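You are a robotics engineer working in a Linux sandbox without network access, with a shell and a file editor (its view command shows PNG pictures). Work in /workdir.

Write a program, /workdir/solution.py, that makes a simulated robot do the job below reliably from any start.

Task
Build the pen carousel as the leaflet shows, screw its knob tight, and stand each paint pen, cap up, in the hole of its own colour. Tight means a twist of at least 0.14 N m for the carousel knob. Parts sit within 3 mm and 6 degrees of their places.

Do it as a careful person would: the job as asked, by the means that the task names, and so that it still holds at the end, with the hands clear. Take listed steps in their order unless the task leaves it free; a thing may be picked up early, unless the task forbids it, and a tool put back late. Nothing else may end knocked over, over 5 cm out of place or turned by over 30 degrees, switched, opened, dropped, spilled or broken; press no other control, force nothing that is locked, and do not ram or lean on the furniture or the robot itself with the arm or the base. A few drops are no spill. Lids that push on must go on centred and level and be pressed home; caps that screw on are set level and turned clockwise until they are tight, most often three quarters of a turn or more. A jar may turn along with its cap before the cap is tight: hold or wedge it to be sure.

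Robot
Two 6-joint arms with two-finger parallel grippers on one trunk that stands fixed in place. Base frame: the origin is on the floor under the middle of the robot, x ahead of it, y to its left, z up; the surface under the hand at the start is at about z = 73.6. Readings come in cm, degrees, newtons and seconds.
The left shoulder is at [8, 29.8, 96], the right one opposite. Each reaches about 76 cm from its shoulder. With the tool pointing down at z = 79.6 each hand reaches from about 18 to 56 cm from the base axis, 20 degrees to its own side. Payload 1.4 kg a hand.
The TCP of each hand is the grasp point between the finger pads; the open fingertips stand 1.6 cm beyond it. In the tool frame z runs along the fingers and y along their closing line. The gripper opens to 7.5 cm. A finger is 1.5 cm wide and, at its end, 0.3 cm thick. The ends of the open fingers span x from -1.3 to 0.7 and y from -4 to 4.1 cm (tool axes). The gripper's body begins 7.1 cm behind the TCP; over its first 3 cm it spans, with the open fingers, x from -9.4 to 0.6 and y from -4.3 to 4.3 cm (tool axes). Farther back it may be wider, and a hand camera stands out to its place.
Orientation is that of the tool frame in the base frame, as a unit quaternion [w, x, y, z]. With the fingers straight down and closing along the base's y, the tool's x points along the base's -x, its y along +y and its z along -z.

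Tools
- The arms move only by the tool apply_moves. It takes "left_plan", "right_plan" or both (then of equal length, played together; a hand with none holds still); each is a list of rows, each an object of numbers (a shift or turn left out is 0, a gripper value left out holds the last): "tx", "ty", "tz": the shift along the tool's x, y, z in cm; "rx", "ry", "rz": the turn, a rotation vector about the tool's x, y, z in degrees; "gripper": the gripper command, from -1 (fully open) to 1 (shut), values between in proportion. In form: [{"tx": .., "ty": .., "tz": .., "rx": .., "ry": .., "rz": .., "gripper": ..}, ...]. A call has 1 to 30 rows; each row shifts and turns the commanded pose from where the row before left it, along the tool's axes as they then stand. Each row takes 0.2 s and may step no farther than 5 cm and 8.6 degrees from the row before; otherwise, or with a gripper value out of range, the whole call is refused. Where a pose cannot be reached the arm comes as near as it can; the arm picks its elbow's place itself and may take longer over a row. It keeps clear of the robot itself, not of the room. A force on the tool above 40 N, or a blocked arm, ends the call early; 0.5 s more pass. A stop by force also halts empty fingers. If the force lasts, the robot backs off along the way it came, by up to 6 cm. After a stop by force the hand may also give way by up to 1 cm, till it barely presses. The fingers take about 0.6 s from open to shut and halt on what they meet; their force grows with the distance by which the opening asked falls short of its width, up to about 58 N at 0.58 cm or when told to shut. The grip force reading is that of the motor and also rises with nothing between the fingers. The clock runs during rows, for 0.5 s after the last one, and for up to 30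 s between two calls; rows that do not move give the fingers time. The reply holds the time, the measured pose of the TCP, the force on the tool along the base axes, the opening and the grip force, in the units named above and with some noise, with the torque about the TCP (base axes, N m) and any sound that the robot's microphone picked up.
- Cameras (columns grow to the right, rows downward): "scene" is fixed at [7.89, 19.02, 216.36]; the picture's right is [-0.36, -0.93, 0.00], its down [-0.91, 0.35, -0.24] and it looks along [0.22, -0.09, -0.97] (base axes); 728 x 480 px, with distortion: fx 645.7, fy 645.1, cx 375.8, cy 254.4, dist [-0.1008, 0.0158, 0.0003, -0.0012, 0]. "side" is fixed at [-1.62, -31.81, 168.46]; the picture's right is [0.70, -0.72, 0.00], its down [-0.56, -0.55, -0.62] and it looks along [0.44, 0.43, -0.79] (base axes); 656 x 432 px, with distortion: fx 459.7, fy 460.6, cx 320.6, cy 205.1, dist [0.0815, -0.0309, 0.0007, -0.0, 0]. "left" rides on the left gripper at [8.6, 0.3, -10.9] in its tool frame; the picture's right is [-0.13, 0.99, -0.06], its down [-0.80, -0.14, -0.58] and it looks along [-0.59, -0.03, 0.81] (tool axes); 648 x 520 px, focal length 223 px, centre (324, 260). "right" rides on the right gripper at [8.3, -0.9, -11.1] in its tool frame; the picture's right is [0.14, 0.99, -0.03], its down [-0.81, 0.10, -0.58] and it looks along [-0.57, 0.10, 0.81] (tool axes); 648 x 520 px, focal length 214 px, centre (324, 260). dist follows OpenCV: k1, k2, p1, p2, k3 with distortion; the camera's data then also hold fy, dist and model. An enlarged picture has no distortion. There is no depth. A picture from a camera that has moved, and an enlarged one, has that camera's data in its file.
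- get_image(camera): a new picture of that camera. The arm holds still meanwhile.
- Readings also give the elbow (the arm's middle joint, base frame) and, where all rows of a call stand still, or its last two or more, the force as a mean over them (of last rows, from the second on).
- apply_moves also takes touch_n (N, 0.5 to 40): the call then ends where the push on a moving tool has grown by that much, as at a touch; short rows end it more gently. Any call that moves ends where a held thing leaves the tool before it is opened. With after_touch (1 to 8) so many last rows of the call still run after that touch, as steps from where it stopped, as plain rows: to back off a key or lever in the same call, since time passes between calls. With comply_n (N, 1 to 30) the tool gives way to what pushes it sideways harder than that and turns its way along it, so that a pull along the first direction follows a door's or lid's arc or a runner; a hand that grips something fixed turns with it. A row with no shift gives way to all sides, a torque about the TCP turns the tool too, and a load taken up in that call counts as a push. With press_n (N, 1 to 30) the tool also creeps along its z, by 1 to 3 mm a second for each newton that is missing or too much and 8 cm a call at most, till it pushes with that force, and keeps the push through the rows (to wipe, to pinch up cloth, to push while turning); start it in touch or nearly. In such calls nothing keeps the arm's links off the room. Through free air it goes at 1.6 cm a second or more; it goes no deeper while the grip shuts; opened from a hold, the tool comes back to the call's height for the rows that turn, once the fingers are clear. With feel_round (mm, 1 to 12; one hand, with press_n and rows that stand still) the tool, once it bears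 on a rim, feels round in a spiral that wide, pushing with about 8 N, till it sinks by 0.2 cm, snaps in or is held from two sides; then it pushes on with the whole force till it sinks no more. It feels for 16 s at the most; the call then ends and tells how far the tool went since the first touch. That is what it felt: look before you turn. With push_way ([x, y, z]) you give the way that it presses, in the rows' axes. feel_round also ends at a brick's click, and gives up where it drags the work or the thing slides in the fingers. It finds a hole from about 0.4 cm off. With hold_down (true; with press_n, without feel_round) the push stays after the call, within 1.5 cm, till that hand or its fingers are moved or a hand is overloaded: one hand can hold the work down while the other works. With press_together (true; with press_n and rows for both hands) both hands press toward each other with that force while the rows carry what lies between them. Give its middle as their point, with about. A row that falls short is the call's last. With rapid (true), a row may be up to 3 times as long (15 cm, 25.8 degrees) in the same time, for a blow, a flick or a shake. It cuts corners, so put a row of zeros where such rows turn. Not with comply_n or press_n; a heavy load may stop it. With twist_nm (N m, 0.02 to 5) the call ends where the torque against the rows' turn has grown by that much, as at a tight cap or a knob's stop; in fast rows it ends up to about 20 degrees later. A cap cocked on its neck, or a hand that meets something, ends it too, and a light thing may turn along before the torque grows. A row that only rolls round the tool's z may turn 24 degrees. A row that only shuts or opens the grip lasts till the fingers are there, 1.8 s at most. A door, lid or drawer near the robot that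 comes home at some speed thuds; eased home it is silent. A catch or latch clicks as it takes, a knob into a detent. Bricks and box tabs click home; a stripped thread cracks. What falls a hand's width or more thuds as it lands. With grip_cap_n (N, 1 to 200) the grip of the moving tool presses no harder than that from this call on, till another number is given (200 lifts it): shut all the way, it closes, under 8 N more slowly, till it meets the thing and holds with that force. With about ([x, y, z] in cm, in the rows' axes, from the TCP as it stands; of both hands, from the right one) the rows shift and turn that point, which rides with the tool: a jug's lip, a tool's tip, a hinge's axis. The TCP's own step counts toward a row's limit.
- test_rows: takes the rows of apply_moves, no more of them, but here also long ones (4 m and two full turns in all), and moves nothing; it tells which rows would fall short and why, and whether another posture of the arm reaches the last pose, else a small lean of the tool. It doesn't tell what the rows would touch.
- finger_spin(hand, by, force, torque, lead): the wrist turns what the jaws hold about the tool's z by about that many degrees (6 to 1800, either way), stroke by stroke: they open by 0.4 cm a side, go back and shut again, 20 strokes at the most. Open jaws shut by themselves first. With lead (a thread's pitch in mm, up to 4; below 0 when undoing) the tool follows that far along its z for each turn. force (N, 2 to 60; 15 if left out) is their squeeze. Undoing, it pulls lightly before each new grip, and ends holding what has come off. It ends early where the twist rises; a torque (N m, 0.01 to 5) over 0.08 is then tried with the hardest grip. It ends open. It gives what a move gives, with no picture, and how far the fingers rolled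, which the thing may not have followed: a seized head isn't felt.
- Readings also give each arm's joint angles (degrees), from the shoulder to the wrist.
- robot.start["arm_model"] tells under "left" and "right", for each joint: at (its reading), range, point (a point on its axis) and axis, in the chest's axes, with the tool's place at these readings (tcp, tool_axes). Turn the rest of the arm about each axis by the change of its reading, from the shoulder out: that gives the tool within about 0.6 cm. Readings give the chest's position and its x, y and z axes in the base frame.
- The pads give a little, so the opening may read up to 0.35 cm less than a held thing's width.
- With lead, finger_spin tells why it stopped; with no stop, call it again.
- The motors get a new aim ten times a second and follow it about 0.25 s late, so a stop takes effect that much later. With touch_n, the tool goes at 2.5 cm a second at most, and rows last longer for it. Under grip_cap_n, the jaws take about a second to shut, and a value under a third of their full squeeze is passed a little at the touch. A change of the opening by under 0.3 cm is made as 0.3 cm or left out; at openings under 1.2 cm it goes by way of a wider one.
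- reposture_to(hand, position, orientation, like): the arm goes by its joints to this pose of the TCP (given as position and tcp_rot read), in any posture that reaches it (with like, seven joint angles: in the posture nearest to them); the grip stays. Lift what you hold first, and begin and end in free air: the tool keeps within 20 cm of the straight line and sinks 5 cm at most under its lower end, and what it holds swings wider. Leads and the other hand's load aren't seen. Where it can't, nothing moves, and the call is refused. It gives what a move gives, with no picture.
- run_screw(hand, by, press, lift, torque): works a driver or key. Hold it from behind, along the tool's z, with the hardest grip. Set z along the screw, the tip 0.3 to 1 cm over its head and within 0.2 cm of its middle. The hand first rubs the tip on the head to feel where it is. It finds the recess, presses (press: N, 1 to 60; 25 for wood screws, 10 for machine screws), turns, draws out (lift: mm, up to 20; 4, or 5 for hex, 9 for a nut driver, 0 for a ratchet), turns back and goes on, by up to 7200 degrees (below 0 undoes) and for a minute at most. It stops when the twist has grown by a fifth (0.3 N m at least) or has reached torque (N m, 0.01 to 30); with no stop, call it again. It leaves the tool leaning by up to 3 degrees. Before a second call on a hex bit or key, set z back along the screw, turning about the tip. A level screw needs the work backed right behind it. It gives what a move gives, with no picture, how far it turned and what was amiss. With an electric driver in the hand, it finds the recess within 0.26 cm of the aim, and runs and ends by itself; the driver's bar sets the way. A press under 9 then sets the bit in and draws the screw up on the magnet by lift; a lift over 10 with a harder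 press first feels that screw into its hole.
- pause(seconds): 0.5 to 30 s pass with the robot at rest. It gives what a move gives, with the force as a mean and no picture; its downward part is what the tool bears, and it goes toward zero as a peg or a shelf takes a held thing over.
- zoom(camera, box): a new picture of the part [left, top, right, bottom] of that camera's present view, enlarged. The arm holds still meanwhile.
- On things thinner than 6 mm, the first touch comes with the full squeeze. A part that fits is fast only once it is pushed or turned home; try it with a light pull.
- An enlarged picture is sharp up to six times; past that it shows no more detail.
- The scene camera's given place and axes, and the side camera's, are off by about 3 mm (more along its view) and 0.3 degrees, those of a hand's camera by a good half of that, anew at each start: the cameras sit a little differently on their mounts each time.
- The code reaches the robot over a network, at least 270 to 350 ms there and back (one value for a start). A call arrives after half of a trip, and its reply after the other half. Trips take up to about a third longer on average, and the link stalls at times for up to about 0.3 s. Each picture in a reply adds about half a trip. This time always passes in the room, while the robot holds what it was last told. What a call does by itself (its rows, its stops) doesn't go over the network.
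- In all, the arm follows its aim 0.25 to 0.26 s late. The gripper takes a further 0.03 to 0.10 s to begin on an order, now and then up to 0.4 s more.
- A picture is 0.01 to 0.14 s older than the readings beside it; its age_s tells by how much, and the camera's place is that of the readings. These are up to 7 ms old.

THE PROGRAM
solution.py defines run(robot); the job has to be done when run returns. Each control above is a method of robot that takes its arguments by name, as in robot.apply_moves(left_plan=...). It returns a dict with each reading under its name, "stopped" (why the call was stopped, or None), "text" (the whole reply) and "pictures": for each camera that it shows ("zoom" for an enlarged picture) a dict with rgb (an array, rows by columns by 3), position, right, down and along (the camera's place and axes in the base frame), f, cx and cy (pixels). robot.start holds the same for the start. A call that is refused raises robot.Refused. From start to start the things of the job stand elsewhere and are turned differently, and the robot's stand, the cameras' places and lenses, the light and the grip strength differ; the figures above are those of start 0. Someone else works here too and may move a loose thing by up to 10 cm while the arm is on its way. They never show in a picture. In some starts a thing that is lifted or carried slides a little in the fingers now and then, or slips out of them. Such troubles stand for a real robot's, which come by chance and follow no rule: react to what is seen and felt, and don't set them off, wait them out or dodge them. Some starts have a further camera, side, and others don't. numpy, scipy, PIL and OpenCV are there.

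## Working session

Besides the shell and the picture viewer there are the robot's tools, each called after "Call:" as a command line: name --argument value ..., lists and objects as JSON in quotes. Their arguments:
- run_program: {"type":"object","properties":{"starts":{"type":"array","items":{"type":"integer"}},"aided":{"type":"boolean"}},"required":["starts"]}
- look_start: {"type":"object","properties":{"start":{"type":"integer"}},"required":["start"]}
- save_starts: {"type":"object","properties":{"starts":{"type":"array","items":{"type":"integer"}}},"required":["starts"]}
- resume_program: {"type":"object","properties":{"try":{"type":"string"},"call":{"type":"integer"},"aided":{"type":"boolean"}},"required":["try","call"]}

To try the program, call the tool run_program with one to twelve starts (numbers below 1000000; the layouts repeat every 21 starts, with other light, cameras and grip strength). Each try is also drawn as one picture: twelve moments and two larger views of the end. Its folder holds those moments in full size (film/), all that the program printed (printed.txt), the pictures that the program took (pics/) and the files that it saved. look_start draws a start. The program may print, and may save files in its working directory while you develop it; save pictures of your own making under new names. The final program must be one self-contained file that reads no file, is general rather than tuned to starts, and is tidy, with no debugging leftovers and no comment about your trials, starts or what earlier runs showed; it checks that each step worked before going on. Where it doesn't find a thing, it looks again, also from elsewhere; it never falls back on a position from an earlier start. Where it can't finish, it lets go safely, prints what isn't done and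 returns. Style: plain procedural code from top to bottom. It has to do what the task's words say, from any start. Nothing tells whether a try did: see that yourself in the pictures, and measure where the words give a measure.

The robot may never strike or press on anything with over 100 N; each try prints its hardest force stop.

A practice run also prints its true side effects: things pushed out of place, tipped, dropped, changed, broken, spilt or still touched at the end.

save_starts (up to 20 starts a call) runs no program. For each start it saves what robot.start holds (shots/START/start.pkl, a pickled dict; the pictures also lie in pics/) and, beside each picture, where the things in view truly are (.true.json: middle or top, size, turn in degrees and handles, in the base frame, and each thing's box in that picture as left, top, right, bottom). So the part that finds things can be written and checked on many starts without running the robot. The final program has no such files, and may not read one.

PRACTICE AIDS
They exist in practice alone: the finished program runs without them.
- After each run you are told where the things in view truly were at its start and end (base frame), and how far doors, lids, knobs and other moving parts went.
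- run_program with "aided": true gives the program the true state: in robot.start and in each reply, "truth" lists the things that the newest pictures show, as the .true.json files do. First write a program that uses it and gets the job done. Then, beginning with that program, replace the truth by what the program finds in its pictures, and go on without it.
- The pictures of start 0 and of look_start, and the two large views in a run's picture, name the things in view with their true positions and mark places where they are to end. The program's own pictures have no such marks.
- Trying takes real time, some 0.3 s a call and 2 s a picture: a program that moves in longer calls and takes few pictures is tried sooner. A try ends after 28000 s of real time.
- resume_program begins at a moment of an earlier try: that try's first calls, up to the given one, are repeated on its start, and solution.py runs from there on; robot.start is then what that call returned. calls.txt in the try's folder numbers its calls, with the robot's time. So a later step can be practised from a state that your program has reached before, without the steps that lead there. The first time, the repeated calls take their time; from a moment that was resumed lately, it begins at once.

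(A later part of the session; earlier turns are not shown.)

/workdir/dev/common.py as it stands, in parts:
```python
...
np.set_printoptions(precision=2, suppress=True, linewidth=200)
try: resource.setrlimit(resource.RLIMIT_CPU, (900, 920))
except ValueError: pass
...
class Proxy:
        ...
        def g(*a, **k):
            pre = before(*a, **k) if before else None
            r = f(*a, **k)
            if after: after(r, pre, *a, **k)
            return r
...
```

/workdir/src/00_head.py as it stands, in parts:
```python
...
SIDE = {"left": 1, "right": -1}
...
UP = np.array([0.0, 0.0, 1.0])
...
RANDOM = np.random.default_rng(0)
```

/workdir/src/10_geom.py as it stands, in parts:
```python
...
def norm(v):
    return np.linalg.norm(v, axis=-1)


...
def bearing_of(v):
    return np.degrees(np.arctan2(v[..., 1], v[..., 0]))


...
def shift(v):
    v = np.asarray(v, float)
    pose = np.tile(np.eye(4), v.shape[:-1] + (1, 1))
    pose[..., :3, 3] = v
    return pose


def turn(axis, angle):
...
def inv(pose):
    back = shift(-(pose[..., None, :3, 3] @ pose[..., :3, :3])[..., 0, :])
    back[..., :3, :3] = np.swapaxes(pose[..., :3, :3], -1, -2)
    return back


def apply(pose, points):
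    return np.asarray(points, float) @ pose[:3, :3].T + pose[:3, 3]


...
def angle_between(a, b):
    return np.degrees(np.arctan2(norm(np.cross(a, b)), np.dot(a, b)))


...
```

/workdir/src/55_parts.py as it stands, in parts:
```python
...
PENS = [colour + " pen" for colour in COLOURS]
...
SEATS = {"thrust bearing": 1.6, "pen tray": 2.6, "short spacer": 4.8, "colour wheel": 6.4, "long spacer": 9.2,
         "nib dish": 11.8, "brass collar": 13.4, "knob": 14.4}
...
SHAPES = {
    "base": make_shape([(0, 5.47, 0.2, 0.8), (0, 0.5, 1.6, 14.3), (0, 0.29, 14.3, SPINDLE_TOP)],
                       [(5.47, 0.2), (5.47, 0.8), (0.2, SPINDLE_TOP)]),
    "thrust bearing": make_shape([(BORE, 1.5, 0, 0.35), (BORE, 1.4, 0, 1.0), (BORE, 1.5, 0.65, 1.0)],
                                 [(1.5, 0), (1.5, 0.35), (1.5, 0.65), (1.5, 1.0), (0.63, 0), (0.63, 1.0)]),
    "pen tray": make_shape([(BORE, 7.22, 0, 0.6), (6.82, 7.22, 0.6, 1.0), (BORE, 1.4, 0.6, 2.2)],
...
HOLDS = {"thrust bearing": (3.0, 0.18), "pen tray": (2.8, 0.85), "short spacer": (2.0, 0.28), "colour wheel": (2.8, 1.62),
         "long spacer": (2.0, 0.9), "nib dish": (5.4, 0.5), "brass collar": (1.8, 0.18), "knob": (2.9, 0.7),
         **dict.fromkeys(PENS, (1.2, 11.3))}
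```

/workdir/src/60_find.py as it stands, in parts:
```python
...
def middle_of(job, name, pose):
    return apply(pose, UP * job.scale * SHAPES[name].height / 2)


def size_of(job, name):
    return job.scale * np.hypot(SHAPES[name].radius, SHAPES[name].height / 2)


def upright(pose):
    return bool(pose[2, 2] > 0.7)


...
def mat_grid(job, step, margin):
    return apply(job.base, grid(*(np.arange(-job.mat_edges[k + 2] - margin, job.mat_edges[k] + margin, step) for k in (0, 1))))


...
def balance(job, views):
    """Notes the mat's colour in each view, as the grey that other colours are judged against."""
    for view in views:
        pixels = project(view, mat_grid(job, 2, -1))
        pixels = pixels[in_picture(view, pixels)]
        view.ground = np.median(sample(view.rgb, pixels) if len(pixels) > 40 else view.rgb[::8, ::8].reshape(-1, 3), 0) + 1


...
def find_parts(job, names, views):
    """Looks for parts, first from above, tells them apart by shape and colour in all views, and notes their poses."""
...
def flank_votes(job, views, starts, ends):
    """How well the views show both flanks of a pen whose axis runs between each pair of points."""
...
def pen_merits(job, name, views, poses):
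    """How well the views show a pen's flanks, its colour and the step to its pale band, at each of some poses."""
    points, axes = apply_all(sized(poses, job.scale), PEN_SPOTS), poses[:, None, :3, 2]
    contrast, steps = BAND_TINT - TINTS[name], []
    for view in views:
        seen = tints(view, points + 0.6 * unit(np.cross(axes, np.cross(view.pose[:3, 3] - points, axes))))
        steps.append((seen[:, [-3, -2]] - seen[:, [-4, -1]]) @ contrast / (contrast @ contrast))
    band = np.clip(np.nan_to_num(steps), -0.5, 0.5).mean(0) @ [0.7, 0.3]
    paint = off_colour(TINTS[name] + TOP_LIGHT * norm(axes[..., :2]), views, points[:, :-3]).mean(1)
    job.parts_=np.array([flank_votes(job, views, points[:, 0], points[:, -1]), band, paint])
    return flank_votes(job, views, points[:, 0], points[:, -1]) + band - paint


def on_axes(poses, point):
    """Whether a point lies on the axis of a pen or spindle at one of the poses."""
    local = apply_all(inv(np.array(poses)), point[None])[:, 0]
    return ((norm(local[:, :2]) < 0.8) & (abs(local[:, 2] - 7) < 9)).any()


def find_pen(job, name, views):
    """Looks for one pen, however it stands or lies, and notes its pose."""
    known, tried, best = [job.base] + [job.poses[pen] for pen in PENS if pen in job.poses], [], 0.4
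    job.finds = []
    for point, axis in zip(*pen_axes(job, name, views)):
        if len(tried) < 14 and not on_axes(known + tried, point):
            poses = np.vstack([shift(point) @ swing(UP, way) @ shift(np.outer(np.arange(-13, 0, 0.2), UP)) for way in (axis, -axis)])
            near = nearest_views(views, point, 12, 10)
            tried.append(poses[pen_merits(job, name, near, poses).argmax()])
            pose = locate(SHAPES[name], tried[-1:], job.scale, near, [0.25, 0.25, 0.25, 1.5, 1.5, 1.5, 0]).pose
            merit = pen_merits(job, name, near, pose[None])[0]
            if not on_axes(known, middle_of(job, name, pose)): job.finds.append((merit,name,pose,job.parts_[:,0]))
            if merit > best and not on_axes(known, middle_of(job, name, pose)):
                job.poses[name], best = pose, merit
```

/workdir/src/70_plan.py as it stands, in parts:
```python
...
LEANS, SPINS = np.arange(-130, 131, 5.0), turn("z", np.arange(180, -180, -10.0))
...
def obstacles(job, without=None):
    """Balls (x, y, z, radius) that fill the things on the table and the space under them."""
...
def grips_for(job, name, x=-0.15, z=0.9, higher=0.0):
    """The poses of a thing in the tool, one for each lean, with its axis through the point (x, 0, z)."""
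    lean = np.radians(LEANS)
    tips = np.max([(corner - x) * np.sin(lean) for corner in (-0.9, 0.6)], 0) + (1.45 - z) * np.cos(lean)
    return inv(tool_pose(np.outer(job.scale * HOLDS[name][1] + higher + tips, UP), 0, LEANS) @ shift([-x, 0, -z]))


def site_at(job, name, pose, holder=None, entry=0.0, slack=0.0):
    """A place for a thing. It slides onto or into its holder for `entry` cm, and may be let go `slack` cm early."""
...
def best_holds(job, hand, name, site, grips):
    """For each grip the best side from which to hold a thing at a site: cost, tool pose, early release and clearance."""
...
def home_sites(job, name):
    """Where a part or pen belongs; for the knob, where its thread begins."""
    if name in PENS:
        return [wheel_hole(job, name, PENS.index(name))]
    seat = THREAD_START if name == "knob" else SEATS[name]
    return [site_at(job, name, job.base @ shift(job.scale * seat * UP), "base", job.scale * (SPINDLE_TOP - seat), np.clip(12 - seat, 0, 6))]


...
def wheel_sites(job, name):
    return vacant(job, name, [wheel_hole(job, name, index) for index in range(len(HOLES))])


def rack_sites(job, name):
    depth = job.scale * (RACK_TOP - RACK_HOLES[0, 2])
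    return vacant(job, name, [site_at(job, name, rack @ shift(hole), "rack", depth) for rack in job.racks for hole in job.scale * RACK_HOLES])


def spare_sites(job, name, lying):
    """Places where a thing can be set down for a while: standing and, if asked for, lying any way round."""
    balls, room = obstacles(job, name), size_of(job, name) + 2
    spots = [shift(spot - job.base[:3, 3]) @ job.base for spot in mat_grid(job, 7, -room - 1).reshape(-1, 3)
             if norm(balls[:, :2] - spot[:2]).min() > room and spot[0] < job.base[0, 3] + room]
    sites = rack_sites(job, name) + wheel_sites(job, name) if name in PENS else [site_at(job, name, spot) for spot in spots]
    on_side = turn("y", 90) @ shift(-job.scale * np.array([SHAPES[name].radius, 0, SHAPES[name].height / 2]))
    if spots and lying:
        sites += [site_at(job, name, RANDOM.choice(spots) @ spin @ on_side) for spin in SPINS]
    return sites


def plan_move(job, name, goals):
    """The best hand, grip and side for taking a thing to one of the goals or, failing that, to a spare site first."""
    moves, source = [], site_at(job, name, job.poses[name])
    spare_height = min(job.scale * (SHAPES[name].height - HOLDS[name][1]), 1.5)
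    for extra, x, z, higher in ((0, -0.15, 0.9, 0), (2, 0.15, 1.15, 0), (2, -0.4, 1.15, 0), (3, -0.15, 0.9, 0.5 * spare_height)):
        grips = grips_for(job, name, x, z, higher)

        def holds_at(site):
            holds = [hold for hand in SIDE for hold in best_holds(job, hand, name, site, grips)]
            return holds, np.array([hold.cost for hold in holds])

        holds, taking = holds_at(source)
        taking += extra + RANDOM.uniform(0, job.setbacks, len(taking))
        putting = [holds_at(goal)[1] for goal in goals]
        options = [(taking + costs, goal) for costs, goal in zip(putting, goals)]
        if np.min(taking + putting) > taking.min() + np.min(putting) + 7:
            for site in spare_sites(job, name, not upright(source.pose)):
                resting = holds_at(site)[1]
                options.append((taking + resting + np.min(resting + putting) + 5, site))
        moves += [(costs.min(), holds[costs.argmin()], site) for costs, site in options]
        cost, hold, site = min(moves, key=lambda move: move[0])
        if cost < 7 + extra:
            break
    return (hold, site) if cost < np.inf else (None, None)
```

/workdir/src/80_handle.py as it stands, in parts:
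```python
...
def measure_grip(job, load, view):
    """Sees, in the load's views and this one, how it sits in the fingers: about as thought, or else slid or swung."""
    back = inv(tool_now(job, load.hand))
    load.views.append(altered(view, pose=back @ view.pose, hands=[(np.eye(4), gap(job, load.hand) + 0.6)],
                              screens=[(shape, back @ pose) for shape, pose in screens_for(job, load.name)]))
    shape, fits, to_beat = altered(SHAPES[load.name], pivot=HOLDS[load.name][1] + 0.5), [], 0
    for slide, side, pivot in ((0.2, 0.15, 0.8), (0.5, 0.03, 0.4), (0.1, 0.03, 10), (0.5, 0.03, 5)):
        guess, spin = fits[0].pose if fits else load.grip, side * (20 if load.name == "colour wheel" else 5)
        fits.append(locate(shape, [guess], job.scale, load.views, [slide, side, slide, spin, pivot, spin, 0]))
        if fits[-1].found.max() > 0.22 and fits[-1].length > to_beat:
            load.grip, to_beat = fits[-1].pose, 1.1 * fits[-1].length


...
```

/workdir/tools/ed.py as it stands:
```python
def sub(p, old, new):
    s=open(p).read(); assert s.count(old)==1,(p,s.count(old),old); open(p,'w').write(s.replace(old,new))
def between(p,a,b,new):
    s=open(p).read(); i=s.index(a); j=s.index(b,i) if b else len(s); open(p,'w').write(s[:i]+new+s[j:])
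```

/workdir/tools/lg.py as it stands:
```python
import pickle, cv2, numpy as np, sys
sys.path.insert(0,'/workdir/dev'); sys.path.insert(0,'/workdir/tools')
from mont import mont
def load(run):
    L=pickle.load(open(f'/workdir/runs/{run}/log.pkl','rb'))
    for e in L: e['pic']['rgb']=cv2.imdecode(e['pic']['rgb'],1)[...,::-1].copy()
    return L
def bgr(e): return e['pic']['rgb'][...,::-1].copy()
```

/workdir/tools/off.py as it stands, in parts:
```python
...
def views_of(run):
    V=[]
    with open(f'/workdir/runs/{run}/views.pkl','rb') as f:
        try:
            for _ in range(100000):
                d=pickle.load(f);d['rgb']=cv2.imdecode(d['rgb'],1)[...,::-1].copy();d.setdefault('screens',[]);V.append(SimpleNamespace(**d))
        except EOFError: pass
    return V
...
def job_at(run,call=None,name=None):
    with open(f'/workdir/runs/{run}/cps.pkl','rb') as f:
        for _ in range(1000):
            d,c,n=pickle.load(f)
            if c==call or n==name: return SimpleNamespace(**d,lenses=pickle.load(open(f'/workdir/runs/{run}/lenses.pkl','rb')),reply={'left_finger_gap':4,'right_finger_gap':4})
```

```bash
cd /workdir && sed -i 's/TOP_LIGHT \* norm(axes\[..., :2\]), views/TOP_LIGHT * norm(axes[..., None, :2]), views/' src/60_find.py && cd tools && export OPENBLAS_NUM_THREADS=1; (timeout 550 python3 t41.py 51 52 55 56 > /tmp/o1 2>&1 &  timeout 550 python3 t41.py 58 59 61 > /tmp/o2 2>&1; wait); cat /tmp/o1 /tmp/o2 | sed 's/array//g' | sort -k2,2
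```

```text
52 black pen [(0, 0.91, ([0.46, 0.48, 0.04])), (2, 0.37, ([ 0.42, -0.02,  0.03]))] at [38.8 26.1 75.2] 89 None 0.0 8.5
55 black pen [(6, 0.62, ([0.46, 0.45, 0.3 ])), (2, 0.45, ([0.26, 0.21, 0.01]))] at [61.4 32.4 81.5] 0 None 0.0 8.8
58 black pen [(0, 0.62, ([0.38, 0.44, 0.19])), (5, 0.52, ([0.47, 0.05, 0.01]))] at [47.   3.4 82.2] 8 None 0.01 8.8
52 blue pen [(1, 1.17, ([0.7 , 0.5 , 0.03]))] at [34.6 15.5 75.4] 90 [ 0.1  0.1 -0.5] 0.02 5.1
55 blue pen [(1, 0.74, ([0.52, 0.34, 0.12])), (12, 0.63, ([0.35, 0.39, 0.11]))] at [ 63.  -10.2  74.3] 91 [-0.4 -4.1  0.5] 9.08 8.7
58 blue pen [(2, 0.95, ([0.52, 0.47, 0.04])), (6, 0.27, ([ 0.37, -0.06,  0.03]))] at [37.5 65.6 77.7] 91 [-0.2 -0.6 -0. ] 0.02 8.5
55 brown pen [(0, 1.04, ([0.65, 0.5 , 0.11])), (8, 0.44, ([0.48, 0.  , 0.04]))] at [53.6 -7.  81.2] 1 [-0.2 -0.1  0.4] 0.0 8.4
59 brown pen [(0, 1.0, ([0.57, 0.47, 0.04])), (4, 0.47, ([0.43, 0.08, 0.04]))] at [ 34.4 -38.2  74.9] 89 [ 0.6 -0.2 -0.1] 0.0 8.0
61 brown pen [(4, 1.0, ([0.58, 0.5 , 0.08])), (1, 0.51, ([0.33, 0.26, 0.08]))] at [41.8 -6.8 76.3] 87 [ 0.2  0.2 -0.3] 0.63 8.1
52 green pen [(0, 0.75, ([0.45, 0.5 , 0.2 ])), (1, 0.18, ([0.47, 0.1 , 0.39]))] at [47.8 47.1 81.4] 0 [ 0.3  0.1 -0.7] 0.01 8.4
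56 green pen [(9, 0.93, ([0.54, 0.43, 0.05])), (3, 0.63, ([0.31, 0.35, 0.03]))] at [48.1 20.3 76.3] 95 [-0.7 -0.3  0. ] 0.04 8.4
52 grey pen [(3, 0.49, ([0.33, 0.31, 0.15])), (4, 0.43, ([0.23, 0.37, 0.17]))] at [49.9 40.1 75.3] 94 None False 8.4
56 grey pen [(5, 0.68, ([0.41, 0.36, 0.09])), (1, 0.5, ([0.31, 0.21, 0.02]))] at [ 51.9 -40.4  77.2] 110 None False 8.1
59 grey pen [(0, 0.54, ([0.37, 0.34, 0.16])), (4, 0.53, ([0.33, 0.35, 0.16]))] at [44.1 27.2 74.2] 91 None False 8.2
61 grey pen [(0, 1.06, ([0.57, 0.5 , 0.01])), (12, 0.36, ([0.38, 0.05, 0.07]))] at [36.7  6.1 76.5] 89 None False 8.3
55 orange pen [(10, 0.59, ([0.58, 0.47, 0.45])), (2, 0.26, ([0.38, 0.33, 0.45]))] at [47.9 22.  74.7] 87 [-14.6  10.9  -1.4] 11.31 9.3
58 orange pen [(0, 1.11, ([0.73, 0.5 , 0.12])), (8, 0.59, ([0.44, 0.47, 0.33]))] at [33.6 14.8 75.2] 90 [-0.2 -0.5  0.2] 0.02 8.9
59 orange pen [(12, 0.3, ([0.15, 0.28, 0.13])), (2, 0.27, ([ 0.48, -0.  ,  0.21]))] at [52.3 28.3 76.9] 91 [-3.9 29.9  1.8] False 7.9
51 pink pen [(0, 1.03, ([0.57, 0.5 , 0.04])), (6, 0.26, ([0.35, 0.15, 0.24]))] at [46.3 10.4 82.5] 0 [-0.1 -0.4 -0. ] 0.0 8.1
55 pink pen [(0, 1.02, ([0.59, 0.46, 0.03])), (2, 0.23, ([0.32, 0.02, 0.11]))] at [58.6 28.7 81.3] 0 [ 0.  -0.1  0.5] 0.02 8.2
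56 pink pen [(0, 1.09, ([0.64, 0.47, 0.02])), (8, 0.27, ([0.25, 0.15, 0.13]))] at [41.5 -1.1 75.9] 90 [-0.7 -0.2  0.2] 0.01 8.3
51 purple pen [(0, 0.81, ([0.4, 0.5, 0.1])), (4, 0.51, ([0.36, 0.26, 0.11]))] at [ 61.1 -30.   75.6] 96 [-0.1 -0.5 -0. ] 0.03 7.8
59 purple pen [(6, 0.91, ([0.5 , 0.45, 0.04])), (12, 0.54, ([0.22, 0.36, 0.04]))] at [51.4 17.4 74.8] 89 [ 0.5  0.  -0.3] 0.02 8.7
61 red pen [(0, 1.04, ([0.68, 0.5 , 0.14])), (1, 0.24, ([0.33, 0.27, 0.35]))] at [ 53.6 -15.3  84. ] 24 [ 0.1  0.1 -0.1] 0.02 8.4
51 teal pen [(4, 1.15, ([0.75, 0.46, 0.06])), (2, -0.06, ([0.17, 0.21, 0.45]))] at [49.4 18.3 76.9] 87 [-0.  -0.5 -0. ] 0.03 6.9
56 teal pen [(5, 1.12, ([0.67, 0.5 , 0.05])), (7, 0.17, ([0.24, 0.13, 0.19]))] at [ 46.7 -22.5  77.3] 102 [-0.8 -0.1  0.2] 0.08 6.8
58 teal pen [(0, 0.73, ([0.48, 0.45, 0.2 ])), (2, 0.05, ([0.13, 0.37, 0.45]))] at [56.1  0.5 83.1] 17 [-0.3 -0.5  0.2] 0.02 8.2
59 teal pen [(0, 1.1, ([0.65, 0.5 , 0.05])), (13, 0.13, ([0.2 , 0.3 , 0.38]))] at [ 39.1 -16.9  74.9] 90 [ 0.6 -0.1 -0.2] 0.05 9.0
61 teal pen [(0, 0.9, ([0.62, 0.49, 0.2 ])), (2, -0.08, ([0.17, 0.32, 0.58]))] at [45.  38.6 82.6] 0 [-0.1  0.2  0. ] 0.0 5.5
51 white pen [(0, 1.02, ([0.73, 0.3 , 0.01])), (2, 0.83, ([0.47, 0.37, 0.01]))] at [41.5  5.3 76.1] 90 None 0.0 8.4
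56 white pen [(0, 0.99, ([0.7 , 0.31, 0.01])), (2, 0.79, ([0.44, 0.36, 0.01]))] at [51.8 11.7 77.1] 85 None 13.87 8.4
58 white pen [(2, 0.86, ([0.43, 0.49, 0.07])), (10, 0.22, ([0.04, 0.34, 0.16]))] at [49.9 46.1 81.6] 0 None 0.0 8.6
61 white pen [(5, 1.11, ([0.76, 0.36, 0.01])), (6, 0.85, ([0.48, 0.39, 0.02]))] at [28.9 15.7 76.6] 90 None 0.0 8.5
51 yellow pen [(2, 0.66, ([0.48, 0.42, 0.24])), (9, 0.14, ([0.16, 0.21, 0.23]))] at [54.1 11.7 77.3] 101 [-0.  -0.4 -0.1] 0.02 8.1
52 yellow pen [(1, 1.08, ([0.68, 0.5 , 0.09])), (12, -0.09, ([0.14, 0.3 , 0.53]))] at [53.5 -5.4 75.3] 90 [ 0.2 -0.  -0.6] 0.0 8.5
55 yellow pen [(0, 1.07, ([0.75, 0.48, 0.16])), (5, -0.17, ([0.32, 0.14, 0.63]))] at [47.4 21.9 75.4] 90 [-0.1 -0.1  0.5] 0.01 9.3
58 yellow pen [(4, 0.74, ([0.55, 0.49, 0.29])), (6, 0.5, ([0.48, 0.43, 0.4 ]))] at [47.1  1.8 78.2] 92 [-0.4 -0.4  0.5] 0.64 7.7
59 yellow pen [(0, 0.75, ([0.49, 0.39, 0.12])), (4, 0.07, ([0.21, 0.22, 0.36]))] at [ 58.1 -44.3  74.4] 96 [ 0.7 -0.  -0.1] 0.02 7.6
61 yellow pen [(1, 1.04, ([0.73, 0.49, 0.18])), (10, 0.29, ([0.41, 0.24, 0.36]))] at [28.3 38.3 76.7] 89 [-0.1 -0.   0.1] 0.01 8.4
```

```bash
cd /workdir/tools; cat > t44.py <<'EOF'
from off import *
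R=pickle.load(open('/tmp/penfinds51.pkl','rb'))+pickle.load(open('/tmp/penfinds58.pkl','rb'))
good=pickle.load(open('/workdir/runs/penref2.pkl','rb'))
for s,n,F in R:
    if (s,n) in (('56','white pen'),('56','grey pen'),('61','grey pen')): good[s,n]=F[0][2]
pickle.dump(good,open('/workdir/runs/penref2.pkl','wb'))
def lean(g): return round(np.degrees(np.arctan2(-g[0, 2], -g[2, 2])))
for (s,name),P in sorted(good.items()):
    if s not in sys.argv[1:]: continue
    job=job_at(f'021_start{s}',name='rec2'); job.setbacks=0
    for n,z in SEATS.items():
        if n!='colour wheel' or s in('51','52','56'): job.poses[n]=job.base@shift(job.scale*z*UP)
    job.poses[name]=P; t0=time.process_time(); out=[]
    for k in range(4):
        goals=home_sites(job,name); hold,site=plan_move(job,name,goals)
        if hold is None: out.append(None); break
        out.append((hold.hand[0],lean(hold.grip),round(float(hold.cost),1),round(float(hold.room),1),'home' if site is goals[0] else site.holder or 'lying'))
        job.poses[name]=site.pose
        if site is goals[0]: break
    print(s,name,(middle_of(job,name,P)-[0,0,job.mat_z]).round(0),round(angle_between(P[:3,2],UP)),round(float(bearing_of(P[:3,2]))),out,round(time.process_time()-t0,1),flush=True)
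EOF
export OPENBLAS_NUM_THREADS=1; (timeout 550 python3 t44.py 51 52 55 56 > /tmp/o1 2>&1 & sleep 3; timeout 550 python3 t44.py 58 59 61 > /tmp/o2 2>&1; wait); cat /tmp/o1 /tmp/o2
```

```text
51 pink pen [46. 10.  7.] 0 63 [('l', 50, 0.0, 2.1, 'home')] 0.2
51 purple pen [ 61. -30.   0.] 96 -6 [None] 0.3
51 teal pen [49. 18.  2.] 87 -127 [('l', 80, 1.4, 1.0, 'home')] 0.6
51 white pen [41.  5.  1.] 90 89 [('l', 75, 5.0, 0.7, 'home')] 0.4
51 yellow pen [54. 12.  2.] 101 -73 [None] 2.3
52 black pen [39. 26.  1.] 89 -111 [('l', 80, 3.6, 0.9, 'home')] 5.1
52 blue pen [35. 15.  1.] 90 -174 [('l', -75, 0.8, 2.5, 'home')] 5.7
52 green pen [48. 47.  7.] 0 -94 [('l', 50, 0.0, 3.0, 'home')] 0.1
52 yellow pen [54. -5.  1.] 90 80 [('r', 115, 0.8, 3.0, 'lying'), ('r', 80, 3.1, 2.8, 'home')] 12.4
55 black pen [61. 32.  7.] 0 23 [('l', 40, 0.1, 3.0, 'home')] 0.3
55 blue pen [63. -6. -0.] 93 80 [None] 2.3
55 brown pen [54. -7.  6.] 1 176 [('r', 50, 0.0, 3.0, 'home')] 0.3
55 orange pen [62. 11.  2.] 111 24 [('l', 110, 3.1, 1.2, 'lying'), ('l', 80, 3.7, 2.1, 'home')] 18.7
55 pink pen [59. 29.  7.] 0 -37 [('l', 50, 0.0, 3.0, 'home')] 0.3
55 yellow pen [47. 22.  1.] 90 102 [('l', 80, 4.5, 2.6, 'home')] 0.3
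56 green pen [48. 20.  1.] 95 127 [('l', -60, 0.8, 2.5, 'home')] 7.7
56 grey pen [ 52. -40.   2.] 110 -84 [('r', 80, 6.9, 3.0, 'home')] 8.3
56 pink pen [41. -1.  1.] 90 86 [None] 1.5
56 teal pen [ 47. -23.   2.] 102 134 [('r', 80, 2.2, 3.0, 'home')] 0.2
56 white pen [52. 12.  2.] 85 -116 [None] 3.4
58 black pen [47.  3.  8.] 8 -112 [('l', 50, 0.0, 3.0, 'home')] 0.4
58 blue pen [38. 66.  3.] 91 64 [('l', 130, 1.3, 0.7, 'lying'), ('l', 80, 2.3, 1.1, 'home')] 31.6
58 orange pen [34. 15.  1.] 90 147 [('l', -70, 0.9, 3.0, 'home')] 0.4
58 teal pen [56.  1.  9.] 17 -22 [('l', 55, 0.1, 3.0, 'home')] 0.1
58 white pen [50. 46.  7.] 0 -123 [('l', 35, 0.1, 1.9, 'home')] 0.4
58 yellow pen [47.  2.  4.] 89 -131 [('l', 60, 1.7, 1.6, 'home')] 0.2
59 brown pen [ 34. -38.   1.] 89 142 [('r', -85, 0.8, 3.0, 'lying'), ('l', 80, 3.7, 0.9, 'home')] 27.6
59 purple pen [51. 17.  1.] 90 -75 [('l', 125, 3.0, 0.7, 'lying'), ('r', 80, 3.4, 1.1, 'home')] 9.2
59 teal pen [ 39. -17.   1.] 90 66 [('r', 115, 0.8, 2.1, 'lying'), ('r', 80, 3.1, 3.0, 'home')] 14.9
59 yellow pen [ 58. -44.   0.] 96 -80 [('r', 125, 4.7, 1.2, 'lying'), ('r', 80, 3.2, 2.7, 'home')] 30.2
61 brown pen [42. -7.  1.] 89 131 [('r', 80, 3.8, 3.0, 'home')] 0.3
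61 grey pen [37.  6.  1.] 89 143 [('l', -40, 1.2, 3.0, 'home')] 6.2
61 red pen [ 54. -15.   8.] 24 31 [('r', 60, 0.1, 3.0, 'home')] 0.1
61 teal pen [45. 39.  7.] 0 -106 [('l', 45, 0.0, 3.0, 'home')] 0.4
61 white pen [29. 16.  1.] 90 134 [('l', 80, 4.0, 3.0, 'home')] 0.1
61 yellow pen [28. 38.  1.] 89 -123 [('l', 70, 2.0, 3.0, 'home')] 0.3
```

```bash
cd /workdir/tools; cat t11.py; cat t30.py; grep -h -A1 "BRING .* pen" ../runs/02[01]*/log.txt | grep plan | awk '{print $5}' | sort | uniq -c
```

```text
from off import *
J=pickle.load(open('jobs.pkl','rb'));O=pickle.load(open('pens.pkl','rb'))
def parked_(hand): return tool_pose(shoulder(hand)+24*heading(85*SIDE[hand])+6*UP,85*SIDE[hand],12)
def getjob(i):
    job=J[i];_,P,seen,T=O[i];job.play={'left':0,'right':0};job.setbacks=0
    m=norm((PEN_TINTS-PEN_TINTS.mean(0))[:,None]-(seen-seen.mean(0)))**2;job.poses.update(zip(PENS,P[linear_sum_assignment(m)[1]]));return job
def lean_of(g): return round(np.degrees(np.arctan2(-g[0,2],-g[2,2])))
if __name__=='__main__':
  for i in ([int(a)+21 for a in sys.argv[2:]] or J):
    job=getjob(i);t=time.process_time();at={h:parked(h) for h in SIDE};out=[];last=[None];L=[]
    def go(n,f):
        aside=[]
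        for k in range(5):
            G=f(job,n);m,site=plan_move(job,n,G)
            if m is None:
                p=min(PENS,key=lambda p:norm((job.poses[p]-job.poses[n])[:2,3]));out.append(n+' NOPLAN '+p)
                if n in PENS: return
                go(p,wheel_sites);aside.append(p);continue
            h=m.hand;put=best_holds(job,h,n,site,m.grip[None])[0];home=any(site is g for g in G);w=width_of(job,n);bad=''
            if last[0] and last[0]!=h:
                if route(job,last[0],at[last[0]],parked(last[0]),7.5,None) is None: bad+=' NOPARK'
                at[last[0]]=parked(last[0])
            if route(job,h,at[h],lifted(m.tool,7),w+1.6,None) is None: bad+=' NOGO'
            if route(job,h,lifted(m.tool,4),lifted(put.tool,site.clear),w,m) is None: bad+=' NOCARRY'
            at[h]=lifted(put.tool,put.early+5);last[0]=h;L.append(f'{h[0]}{lean_of(m.grip)}')
            if bad or m.cost+put.cost>float(sys.argv[1]) or not home: out.append(f'{n[:7]} {h[0]}{lean_of(m.grip)} c{m.cost:.1f}+{put.cost:.1f} rm{m.room:.1f}/{put.room:.1f} e{put.early:.1f} J5 {arm_joints(h,m.tool)[4]:.0f}/{arm_joints(h,put.tool)[4]:.0f}'+bad+('' if home else f' VIA{site.pose[:3,3].round()}{site.pose[:3,2].round(1)}'))
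            job.poses[n]=site.pose@turn('z',i*77.)
            if home: break
        for p in aside: go(p,rack_sites)
    for n in list(SEATS)+PENS:
        go(n,home_sites)
        if n=='knob': h,S=best_stroke(job);L.append(f'[{h[0]}{len(S)*10-10}@{angle_between(S[0,:3,2],-UP):.0f}]');job.poses[n]=job.base@shift(job.scale*SEATS[n]*UP)
    print(i%21,round(time.process_time()-t,1),' '.join(L),'\n    '*bool(out)+' | '.join(out),flush=True)
# offline survey replay on fresh run folders
from off import *
import off
def replay(run, verbose=True):
    V=views_of(run)[:38]; L=pickle.load(open(f'/workdir/runs/{run}/lenses.pkl','rb'))
    job=SimpleNamespace(lenses=L,joints={},play=dict.fromkeys(SIDE,0.),poses={},racks=[],errors=dict.fromkeys(SIDE,0*ERROR_SPREAD),scale=1.,mat_z=TABLE_Z+MAT_THICKNESS,setbacks=0)
    job.mount={'scene':camera_pose(L['scene'])}
    for h in SIDE:
        v=[v for v in V if v.camera==h][0]
        job.mount[h]=inv(true_pose(h,0*ERROR_SPREAD,v.joints,v.play))@v.pose
    job.true_mount=dict(job.mount)
    whole=V[0]; above=V[1:10]; rest=[v for v in V[10:] if v.camera in SIDE]
    plain=[v for v in rest if abs(v.f-L[v.camera]['f'])<1]; enl=[v for v in rest if abs(v.f-L[v.camera]['f'])>=1][:4]
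    t=time.process_time()
    assert find_base(job,[whole]); find_mat(job,[whole])
    ok=calibrate(job,above+plain,enl+[whole]); t1=time.process_time()
    ok2=measure_base(job,above+plain+enl)
    find_mat(job,above); balance(job,above+plain+[whole]); job.ground=whole.ground
    find_pens(job,above+plain); find_parts(job,list(SEATS),above+plain+[whole])
    T={k:t for k,t in V[-1].truth.items()}
    d={n:middle_of(job,n,p)-T[n]['centre'] for n,p in job.poses.items() if n in T}
    m=np.median(list(d.values()),0)
    print(run,ok,ok2,'scale %.3f'%job.scale,'fingers',*[to_six(job.mount[h]@inv(job.true_mount[h]))[:3] for h in SIDE],'missing',[n for n in [*SEATS,*PENS] if n not in job.poses],'off',m,'worst',max((round(norm(x-m),2),n) for n,x in d.items()),'cpu %.0f %.0f'%(t1-t,time.process_time()-t1),flush=True)
    return job,V,plain
if __name__=='__main__':
    for r in sys.argv[1:]: replay(r)
      1 30,
      1 35,
     12 45,
     20 50,
      7 55,
      4 60,
      1 65,
      1 70,
      1 75,
```

```bash
cd /workdir; for r in runs/02[01]*; do grep -A12 -E "plan \('(left|right)', (6[05]|7[05]), .*'colour wheel'" $r/log.txt | awk '/plan/{p=1} /BRING|DROP/{p=0} p' | cut -c1-170 | grep -v "!!\|wheel turned\|lowered\|done" ; done | head -60
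```

```text
[600 v153]  plan ('left', 60, 0.0, 1.8, 'colour wheel', array([43.73, -3.91, 77.49]))
[604 v155]   sighted yellow pen l [0.74 0.75] moved [-0.13  0.01  0.03] [-0.04 -0.04 -0.  ] truth d[-0.61  0.28 -0.27] tilt 1
[611 v156]   sighted colour wheel s [0.6] moved [ 0.06  0.03 -0.22] [-0.01 -0.02  1.97] truth d[-0.52  0.19 -0.34] tilt 0
[613 v157]   grip [0.72 0.74 0.73] [24.1 24.6 24.6] moved [ 0.18 -0.12 -0.01] [-0.49 -0.64 -0.61] gap 1.12 truth d[-0.41  0.26 -0.19] tilt 1
[615 v158]   grip [0.68 0.7  0.71] [22.5 22.6 21.3] moved [-0.09  0.13 -0.01] [-0.55  0.2   0.24] gap 1.12 truth d[-0.35  0.16 -0.3 ] tilt 1
[615 v158]   UNSEEN colour wheel l [0.] moved [ 0.12  0.03 -0.08] [ 0.01  0.   -1.21] truth d[-0.45  0.2  -0.19] tilt 1
[615 v158]   STUCK 0 [ 1.14 -0.55 11.02]
[618 v159]   grip [0.64 0.64 0.65] [21.3 20.8 21.1] moved [-0.31  0.09 -0.03] [-1.18  0.24 -0.92] gap 1.12 truth d[-0.56  0.37 -0.21] tilt 3
[620 v160]   grip [0.46 0.51 0.52] [12.9 14.1 14.1] moved [ 0.05 -0.   -0.  ] [ 0.74 -0.04  0.72] gap 1.12 truth d[-0.65  0.3  -0.24] tilt 3
[620 v160]   UNSEEN colour wheel l [0.09] moved [ 0.21 -0.13  0.11] [-0.   -0.    0.17] truth d[-0.37  0.03 -0.  ] tilt 0
[625 v160]   STUCK 2 [ 1.4  -1.    2.25]
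--
[862 v216]  plan ('right', 60, 0.0, 2.1, 'colour wheel', array([41.19, -2.98, 76.78]))
[862 v216]   NO TRAVEL
[862 v216]   NO PICK gap 2.01
[862 v216]  plan ('right', 55, 0.0, 2.1, 'colour wheel', array([41.19, -2.98, 76.78]))
[862 v216]   NO TRAVEL
[862 v216]   NO PICK gap 2.01
[862 v216]  plan ('right', 70, 0.2, 2.1, 'colour wheel', array([41.19, -2.98, 76.78]))
[862 v216]   NO TRAVEL
[862 v216]   NO PICK gap 2.01
[862 v216]  plan ('right', 65, 0.1, 2.1, 'colour wheel', array([41.19, -2.98, 76.78]))
[862 v216]   NO TRAVEL
[862 v216]   NO PICK gap 2.01
[862 v216]  plan ('right', 50, 0.0, 2.1, 'colour wheel', array([41.19, -2.98, 76.78]))
[862 v216]   NO TRAVEL
[862 v216]   NO PICK gap 2.01
[862 v216]  plan ('right', 70, 0.2, 2.1, 'colour wheel', array([41.19, -2.98, 76.78]))
[862 v216]   NO TRAVEL
[862 v216]   NO PICK gap 2.01
[862 v216]  plan ('right', 70, 0.2, 2.1, 'colour wheel', array([41.19, -2.98, 76.78]))
[862 v216]   NO TRAVEL
[862 v216]   NO PICK gap 2.01
[862 v216]  plan ('right', 60, 0.0, 2.1, 'colour wheel', array([41.19, -2.98, 76.78]))
[862 v216]   NO TRAVEL
[862 v216]   NO PICK gap 2.01
[862 v216]  plan ('right', 55, 0.0, 2.1, 'colour wheel', array([41.19, -2.98, 76.78]))
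[862 v216]   NO TRAVEL
[862 v216]   NO PICK gap 2.01
[862 v216]  plan ('right', 55, 0.0, 2.1, 'colour wheel', array([41.19, -2.98, 76.78]))
[862 v216]   NO TRAVEL
[862 v216]   NO PICK gap 2.01
[862 v216]  plan ('right', 50, 0.0, 2.1, 'colour wheel', array([41.19, -2.98, 76.78]))
[862 v216]   NO TRAVEL
[862 v216]   NO PICK gap 2.01
[862 v216]  plan ('right', 55, 0.0, 2.1, 'colour wheel', array([41.19, -2.98, 76.78]))
--
[862 v216]  plan ('right', 65, 3.3, 0.4, 'colour wheel', array([45.01,  6.04, 76.44]))
[862 v216]   NO TRAVEL
[862 v216]   NO PICK gap 2.01
[862 v216]  plan ('right', 55, 1.0, 0.7, 'colour wheel', array([45.01,  6.04, 76.44]))
[862 v216]   NO TRAVEL
[862 v216]   NO PICK gap 2.01
[862 v216]  plan ('right', 70, 3.5, 0.4, 'colour wheel', array([45.01,  6.04, 76.44]))
[862 v216]   NO TRAVEL
[862 v216]   NO PICK gap 2.01
[862 v216]  plan ('right', 55, 1.0, 0.7, 'colour wheel', array([45.01,  6.04, 76.44]))
[862 v216]   NO TRAVEL
[862 v216]   NO PICK gap 2.01
[862 v216]  plan ('right', 55, 1.0, 0.7, 'colour wheel', array([45.01,  6.04, 76.44]))
```

```bash
cd /workdir && cat > /tmp/e.py <<'EOF'
import sys; sys.path.insert(0,'/workdir/tools')
from ed import *
p='src/60_find.py'
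sub(p,"    job.parts_=np.array([flank_votes(job, views, points[:, 0], points[:, -1]), band, paint])\n","")
sub(p,"    job.finds = []\n","")
sub(p,"            if not on_axes(known, middle_of(job, name, pose)): job.finds.append((merit,name,pose,job.parts_[:,0]))\n","")
sub(p,"[], 0.4\n","[], 0.5\n")
p='src/70_plan.py'
between(p,'def spare_sites',None,'''def spare_sites(job, name, lying):
    """Places where a thing can be set down for a while: standing and, if asked for, lying any way round."""
    balls, room = obstacles(job, name), size_of(job, name) + 2
    spots = [shift(spot - job.base[:3, 3]) @ job.base for spot in mat_grid(job, 7, -room).reshape(-1, 3)
             if norm(balls[:, :2] - spot[:2]).min() > room and spot[0] < job.base[0, 3] + room]
    sites = [site_at(job, name, spot) for spot in spots]
    if name in PENS:
        sites += rack_sites(job, name) + wheel_sites(job, name)
    on_side = turn("y", 90) @ shift(-job.scale * np.array([SHAPES[name].radius, 0, SHAPES[name].height / 2]))
    if spots and lying:
        sites += [site_at(job, name, RANDOM.choice(spots) @ spin @ on_side) for spin in SPINS]
    return sites


def plan_move(job, name, goals):
    """The best hand, grip and side for taking a thing to one of the goals or, failing that, to a spare site first."""
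    moves, spares, source = [], None, site_at(job, name, job.poses[name])
    spare_height = min(job.scale * (SHAPES[name].height - HOLDS[name][1]), 1.5)
    styles = [(0, {}), (2, dict(x=0.15, z=1.15)), (2, dict(x=-0.4, z=1.15)), (3, dict(higher=spare_height / 2))]
    if name in PENS and not upright(source.pose):
        styles[1:] = [(1, dict(higher=-5)), (2, dict(higher=-9.5))]

    def holds_at(site, style):
        holds = [hold for hand in SIDE for hold in best_holds(job, hand, name, site, grips_for(job, name, **style))]
        return holds, np.array([hold.cost for hold in holds])

    def putting_at(site, style):
        """The costs of setting down. A pen is steadier in a hole, but only some leans let the camera see it go in."""
        risks = 12 * (abs(LEANS - 35) > 35) if site.holder else 2 * upright(site.pose) + 0 * LEANS
        return holds_at(site, style)[1] + np.tile(risks, 2) * (name in PENS)

    usual = np.min([putting_at(goal, {}) for goal in goals], 0)
    for extra, style in styles:
        holds, taking = holds_at(source, style)
        taking += extra + RANDOM.uniform(0, job.setbacks, len(taking))
        options = [(taking + putting_at(goal, style), goal) for goal in goals]
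        if min(costs.min() for costs, _ in options) > taking.min() + usual.min() + 7:
            spares = spares or [(np.min(holds_at(site, {})[1] + usual) + 5, site) for site in spare_sites(job, name, not upright(source.pose))]
            options += [(taking + putting_at(site, style) + onward, site) for onward, site in spares if onward < np.inf]
        moves += [(costs.min(), holds[costs.argmin()], site) for costs, site in options]
        cost, hold, site = min(moves, key=lambda move: move[0])
        if cost < 7 + extra:
            break
    return (hold, site) if cost < np.inf else (None, None)
''')
sub('src/80_handle.py','pivot=HOLDS[load.name][1] + 0.5)','pivot=apply(inv(load.grip), [0, 0, 1.1])[2] / job.scale)')
EOF
python3 /tmp/e.py; cd tools; sed -i "s/site.holder or 'lying'/site.holder or ['lying','mat'][upright(site.pose)]/; s/^R=pickle.*/R=[]/; s/^pickle.dump(good.*//" t44.py; export OPENBLAS_NUM_THREADS=1; (timeout 570 python3 t44.py 51 52 55 56 > /tmp/o1 2>&1 & timeout 570 python3 t44.py 58 59 61 > /tmp/o2 2>&1; wait); cat /tmp/o1 /tmp/o2 | grep -v "\] [0-9]\?[0-9] -\?[0-9]* \[('., [345]"
```

```text
51 pink pen [46. 10.  7.] 0 63 [('l', 50, 0.0, 2.1, 'home')] 0.3
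51 purple pen [ 61. -30.   0.] 96 -6 [None] 14.6
51 teal pen [49. 18.  2.] 87 -127 [('l', 70, 3.8, 0.5, 'home')] 0.6
51 white pen [41.  5.  1.] 90 89 [('l', 70, 5.3, 0.7, 'home')] 0.5
51 yellow pen [54. 12.  2.] 101 -73 [None] 30.9
52 black pen [39. 26.  1.] 89 -111 [('l', 90, 4.8, 0.9, 'lying'), ('l', 80, 3.2, 3.0, 'mat'), ('l', 50, 0.0, 3.0, 'home')] 34.7
52 blue pen [35. 15.  1.] 90 -174 [('l', -85, 6.7, 0.3, 'lying'), ('r', 80, 3.5, 3.0, 'mat'), ('l', 50, 0.0, 3.0, 'home')] 38.2
52 green pen [48. 47.  7.] 0 -94 [('l', 50, 0.0, 3.0, 'home')] 0.2
52 yellow pen [54. -5.  1.] 90 80 [None] 12.4
55 black pen [61. 32.  7.] 0 23 [('l', 40, 0.1, 3.0, 'home')] 0.5
55 blue pen [63. -6. -0.] 93 80 [('r', 100, 9.9, 0.1, 'lying'), ('r', 80, 3.2, 1.7, 'mat'), ('l', 50, 0.0, 3.0, 'home')] 43.2
55 brown pen [54. -7.  6.] 1 176 [('r', 50, 0.0, 3.0, 'home')] 0.4
55 orange pen [62. 11.  2.] 111 24 [('l', 100, 3.0, 0.8, 'lying'), ('l', 80, 3.2, 1.2, 'mat'), ('l', 55, 0.0, 3.0, 'home')] 49.4
55 pink pen [59. 29.  7.] 0 -37 [('l', 50, 0.0, 3.0, 'home')] 0.4
55 yellow pen [47. 22.  1.] 90 102 [('l', 80, 4.5, 2.6, 'mat'), ('l', 50, 0.0, 3.0, 'home')] 16.2
56 green pen [48. 20.  1.] 95 127 [('l', -50, 0.8, 1.6, 'mat'), ('r', 50, 0.0, 3.0, 'home')] 33.5
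56 grey pen [ 52. -40.   2.] 110 -84 [('r', 70, 7.2, 2.6, 'home')] 34.5
56 pink pen [41. -1.  1.] 90 86 [None] 2.2
56 teal pen [ 47. -23.   2.] 102 134 [('r', 70, 3.1, 3.0, 'home')] 0.3
56 white pen [52. 12.  2.] 85 -116 [('l', -75, 1.8, 0.8, 'home')] 32.2
58 black pen [47.  3.  8.] 8 -112 [('l', 50, 0.0, 3.0, 'home')] 0.7
58 blue pen [38. 66.  3.] 91 64 [('l', 100, 3.7, 0.5, 'lying'), ('l', 75, 2.7, 1.0, 'mat'), ('l', 50, 0.0, 3.0, 'home')] 52.9
58 orange pen [34. 15.  1.] 90 147 [('l', -80, 1.3, 3.0, 'mat'), ('l', 45, 0.0, 3.0, 'home')] 28.4
58 teal pen [56.  1.  9.] 17 -22 [('l', 55, 0.1, 3.0, 'home')] 0.2
58 white pen [50. 46.  7.] 0 -123 [('l', 35, 0.1, 1.9, 'home')] 0.6
58 yellow pen [47.  2.  4.] 89 -131 [('l', 60, 1.7, 1.6, 'home')] 0.3
59 brown pen [ 34. -38.   1.] 89 142 [('r', -40, 0.3, 3.0, 'mat'), ('r', 50, 0.0, 3.0, 'home')] 35.3
59 purple pen [51. 17.  1.] 90 -75 [('l', 90, 3.9, 2.0, 'lying'), ('l', 80, 3.6, 1.7, 'mat'), ('l', 55, 0.0, 3.0, 'home')] 52.7
59 teal pen [ 39. -17.   1.] 90 66 [('r', 80, 3.2, 1.0, 'home')] 25.9
59 yellow pen [ 58. -44.   0.] 96 -80 [('r', 70, 8.7, 3.0, 'home')] 28.4
61 brown pen [42. -7.  1.] 89 131 [('r', 80, 3.8, 3.0, 'mat'), ('r', 50, 0.0, 3.0, 'home')] 34.0
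61 grey pen [37.  6.  1.] 89 143 [('l', -90, 5.2, 0.5, 'lying'), ('r', 80, 3.2, 1.8, 'mat'), ('l', 45, 0.0, 3.0, 'home')] 39.7
61 red pen [ 54. -15.   8.] 24 31 [('r', 60, 0.1, 3.0, 'home')] 0.2
61 teal pen [45. 39.  7.] 0 -106 [('l', 45, 0.0, 3.0, 'home')] 0.7
61 white pen [29. 16.  1.] 90 134 [('l', -65, 1.5, 3.0, 'mat'), ('l', 50, 0.0, 3.0, 'home')] 31.2
61 yellow pen [28. 38.  1.] 89 -123 [('l', 70, 2.0, 3.0, 'home')] 0.5
```

```bash
cd /workdir && sed -i 's/styles\[1:\] = \[(1, dict(higher=-5))/styles += [(1, dict(higher=-5))/' src/70_plan.py && sed -i 's/(900, 920)/(2500, 2520)/' dev/common.py && cd tools && cat > t45.py <<'EOF'
from off import *
import os
ref=pickle.load(open('/workdir/runs/partref.pkl','rb')) if os.path.exists('/workdir/runs/partref.pkl') else {}
pens=pickle.load(open('/workdir/runs/penref2.pkl','rb')); out={}
for s in sys.argv[1:]:
  run=f'021_start{s}';V=views_of(run)
  for rec in ('rec1','rec2')[:1+(s in('51','52','56'))]:
    job=job_at(run,name=rec);S=V[job.span[0]:job.span[1]]
    S=[v for v in S if v.camera=='scene' or v.f<1.05*job.lenses[v.camera]['f']]; balance(job,S); T=S[-1].truth; P0=dict(job.poses)
    if rec=='rec2': P0.update({k[1]:v for k,v in pens.items() if k[0]==s})
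    for name in [p for p in SEATS if p not in P0 and (rec=='rec1' or p in('pen tray','colour wheel'))]:
        job.poses={**P0,**{k[1]:v for k,v in ref.items() if k[0]==s and k[1]!=name and k[1] not in P0}}
        t0=time.process_time(); (find_part(job,name,S) if 'find_part' in globals() else find_parts(job,[name],S)); P=job.poses.pop(name,None); t=T.get(name)
        print(s,name,'true',t and ((np.array(t['centre'])-job.base[:3,3]).round(1),t['tilt']),'found',P is not None and ((middle_of(job,name,P)-(t['centre'] if t else job.base[:3,3])).round(1),round(angle_between(P[:3,2],UP))),getattr(job,'finds',''),round(time.process_time()-t0,1),flush=True)
        if P is not None and (not t or norm(middle_of(job,name,P)-t['centre'])<1.1): out[s,name]=P
pickle.dump(out,open(f'/tmp/partfinds{sys.argv[1]}.pkl','wb'))
EOF
export OPENBLAS_NUM_THREADS=1; (timeout 570 python3 t45.py 51 52 56 > /tmp/o1 2>&1 & timeout 570 python3 t45.py 55 58 59 61 > /tmp/o2 2>&1; wait); cat /tmp/o1 /tmp/o2 | sed 's/array//g'
```

```text
51 thrust bearing true (([-12.4,   5.8,   0.6]), 0) found (([ 0. , -0.4,  0. ]), 0)  0.9
51 short spacer true (([-11.9,  -5.7,   0.9]), 0) found (([-0. , -0.4,  0.1]), 1)  0.7
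51 long spacer true (([-10.2, -23.5,   1.4]), 0) found (([-0.1, -0.4,  0.1]), 0)  0.7
51 nib dish true (([-14.9,  -1.8,   0.9]), 0) found (([-0. , -0.4,  0. ]), 1)  0.9
51 brass collar true (([-10. ,  10.1,   0.6]), 0) found (([-0.1, -0.4, -0. ]), 0)  0.7
51 knob true None found (([-10.5, -24. ,   1.4]), 0)  6.4
51 pen tray true (([ 4.8, 14.6,  1.2]), 0) found (([-0.1, -0.5, -0.1]), 0)  2.1
51 colour wheel true (([  6.7, -18.2,   1.5]), 0) found (([-0. , -0.5,  0.1]), 1)  11.5
52 thrust bearing true (([-10.2,   5.5,   1.1]), 0) found (([ 0.2,  0.1, -0.6]), 1)  0.7
52 short spacer true (([-2.8, -6. ,  1.3]), 0) found (([ 0.1, -0.1, -0.5]), 1)  0.6
52 long spacer true (([-9.1, 11.9,  1.8]), 0) found (([ 0.2,  0. , -0.6]), 0)  0.6
52 nib dish true (([-5.6,  0.1,  2. ]), 163) found (([ 0.3,  0.1, -0.5]), 174)  5.9
52 brass collar true (([-26.8,  -2.2, -69.3]), 90) found False  4.0
52 knob true None found (([ -9.3, -12.7,   1. ]), 0)  0.7
52 pen tray true (([ 0.1, -7.8,  2.7]), 9) found (([ 0.1, -0. , -1.4]), 2)  1.8
52 colour wheel true (([4.1, 7.8, 2.5]), 5) found (([ 0.4,  0. , -0.8]), 1)  10.2
56 thrust bearing true (([-10.5,   5.4,   0.4]), 0) found (([-0.6, -0.2, -0. ]), 0)  0.7
56 short spacer true (([-12.6, -28.3,   0.7]), 0) found (([-0.8, -0.2,  0.2]), 1)  0.6
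56 long spacer true (([-2.8, 11. ,  0.9]), 90) found (([-10.7, -39.4,   0.1]), 0)  4.5
56 nib dish true (([-13.1,  26.3,   0.7]), 0) found (([-0.6, -0.2, -0. ]), 1)  0.8
56 brass collar true (([-10.8,  -3.3,   0.4]), 0) found (([-0.7, -0.2,  0.1]), 0)  4.3
56 knob true None found (([ -6.6, -15.5,   1.5]), 1)  5.6
56 pen tray true (([5.4, 7.3, 1.8]), 7) found (([-0.6, -0.2, -0.3]), 2)  1.9
56 colour wheel true (([  2.8, -15.3,   1.3]), 0) found (([-0.7, -0.2,  0.1]), 0)  10.1
55 long spacer true (([-3.6,  3.9,  8.4]), 180) found False  5.6
55 nib dish true (([0.2, 0.2, 9.1]), 0) found False  7.1
55 brass collar true (([-1.4,  4.3,  7.6]), 180) found False  5.2
55 knob true None found False  6.0
58 long spacer true (([-2.7, -0.3,  9.8]), 0) found False  4.5
58 nib dish true (([-2.3,  4.2,  9.3]), 0) found False  5.1
58 brass collar true (([-11.4,   9.6,   0.4]), 0) found (([-0.2, -0.6,  0.1]), 1)  0.6
58 knob true None found (([ 3.1, -9.6,  1.2]), 0)  5.7
59 long spacer true (([-4. ,  7.7,  1.1]), 90) found False  4.6
59 nib dish true (([-11.4,  -6.3,   0.9]), 0) found (([ 0.5, -0.1, -0.2]), 0)  0.9
59 brass collar true (([-14.8,  -5.3,   0.6]), 0) found (([ 0.5, -0.1, -0.1]), 1)  0.7
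59 knob true None found (([-3.5,  7.6,  0.8]), 1)  5.5
61 long spacer true (([-1.5,  3.1,  9.2]), 0) found False  4.6
61 nib dish true (([-8.9,  3.9,  0.9]), 180) found (([-0.1,  0.1, -0. ]), 178)  5.9
61 brass collar true (([ -4.6,  57.5, -74.2]), 90) found False  4.4
61 knob true None found False  5.6
```

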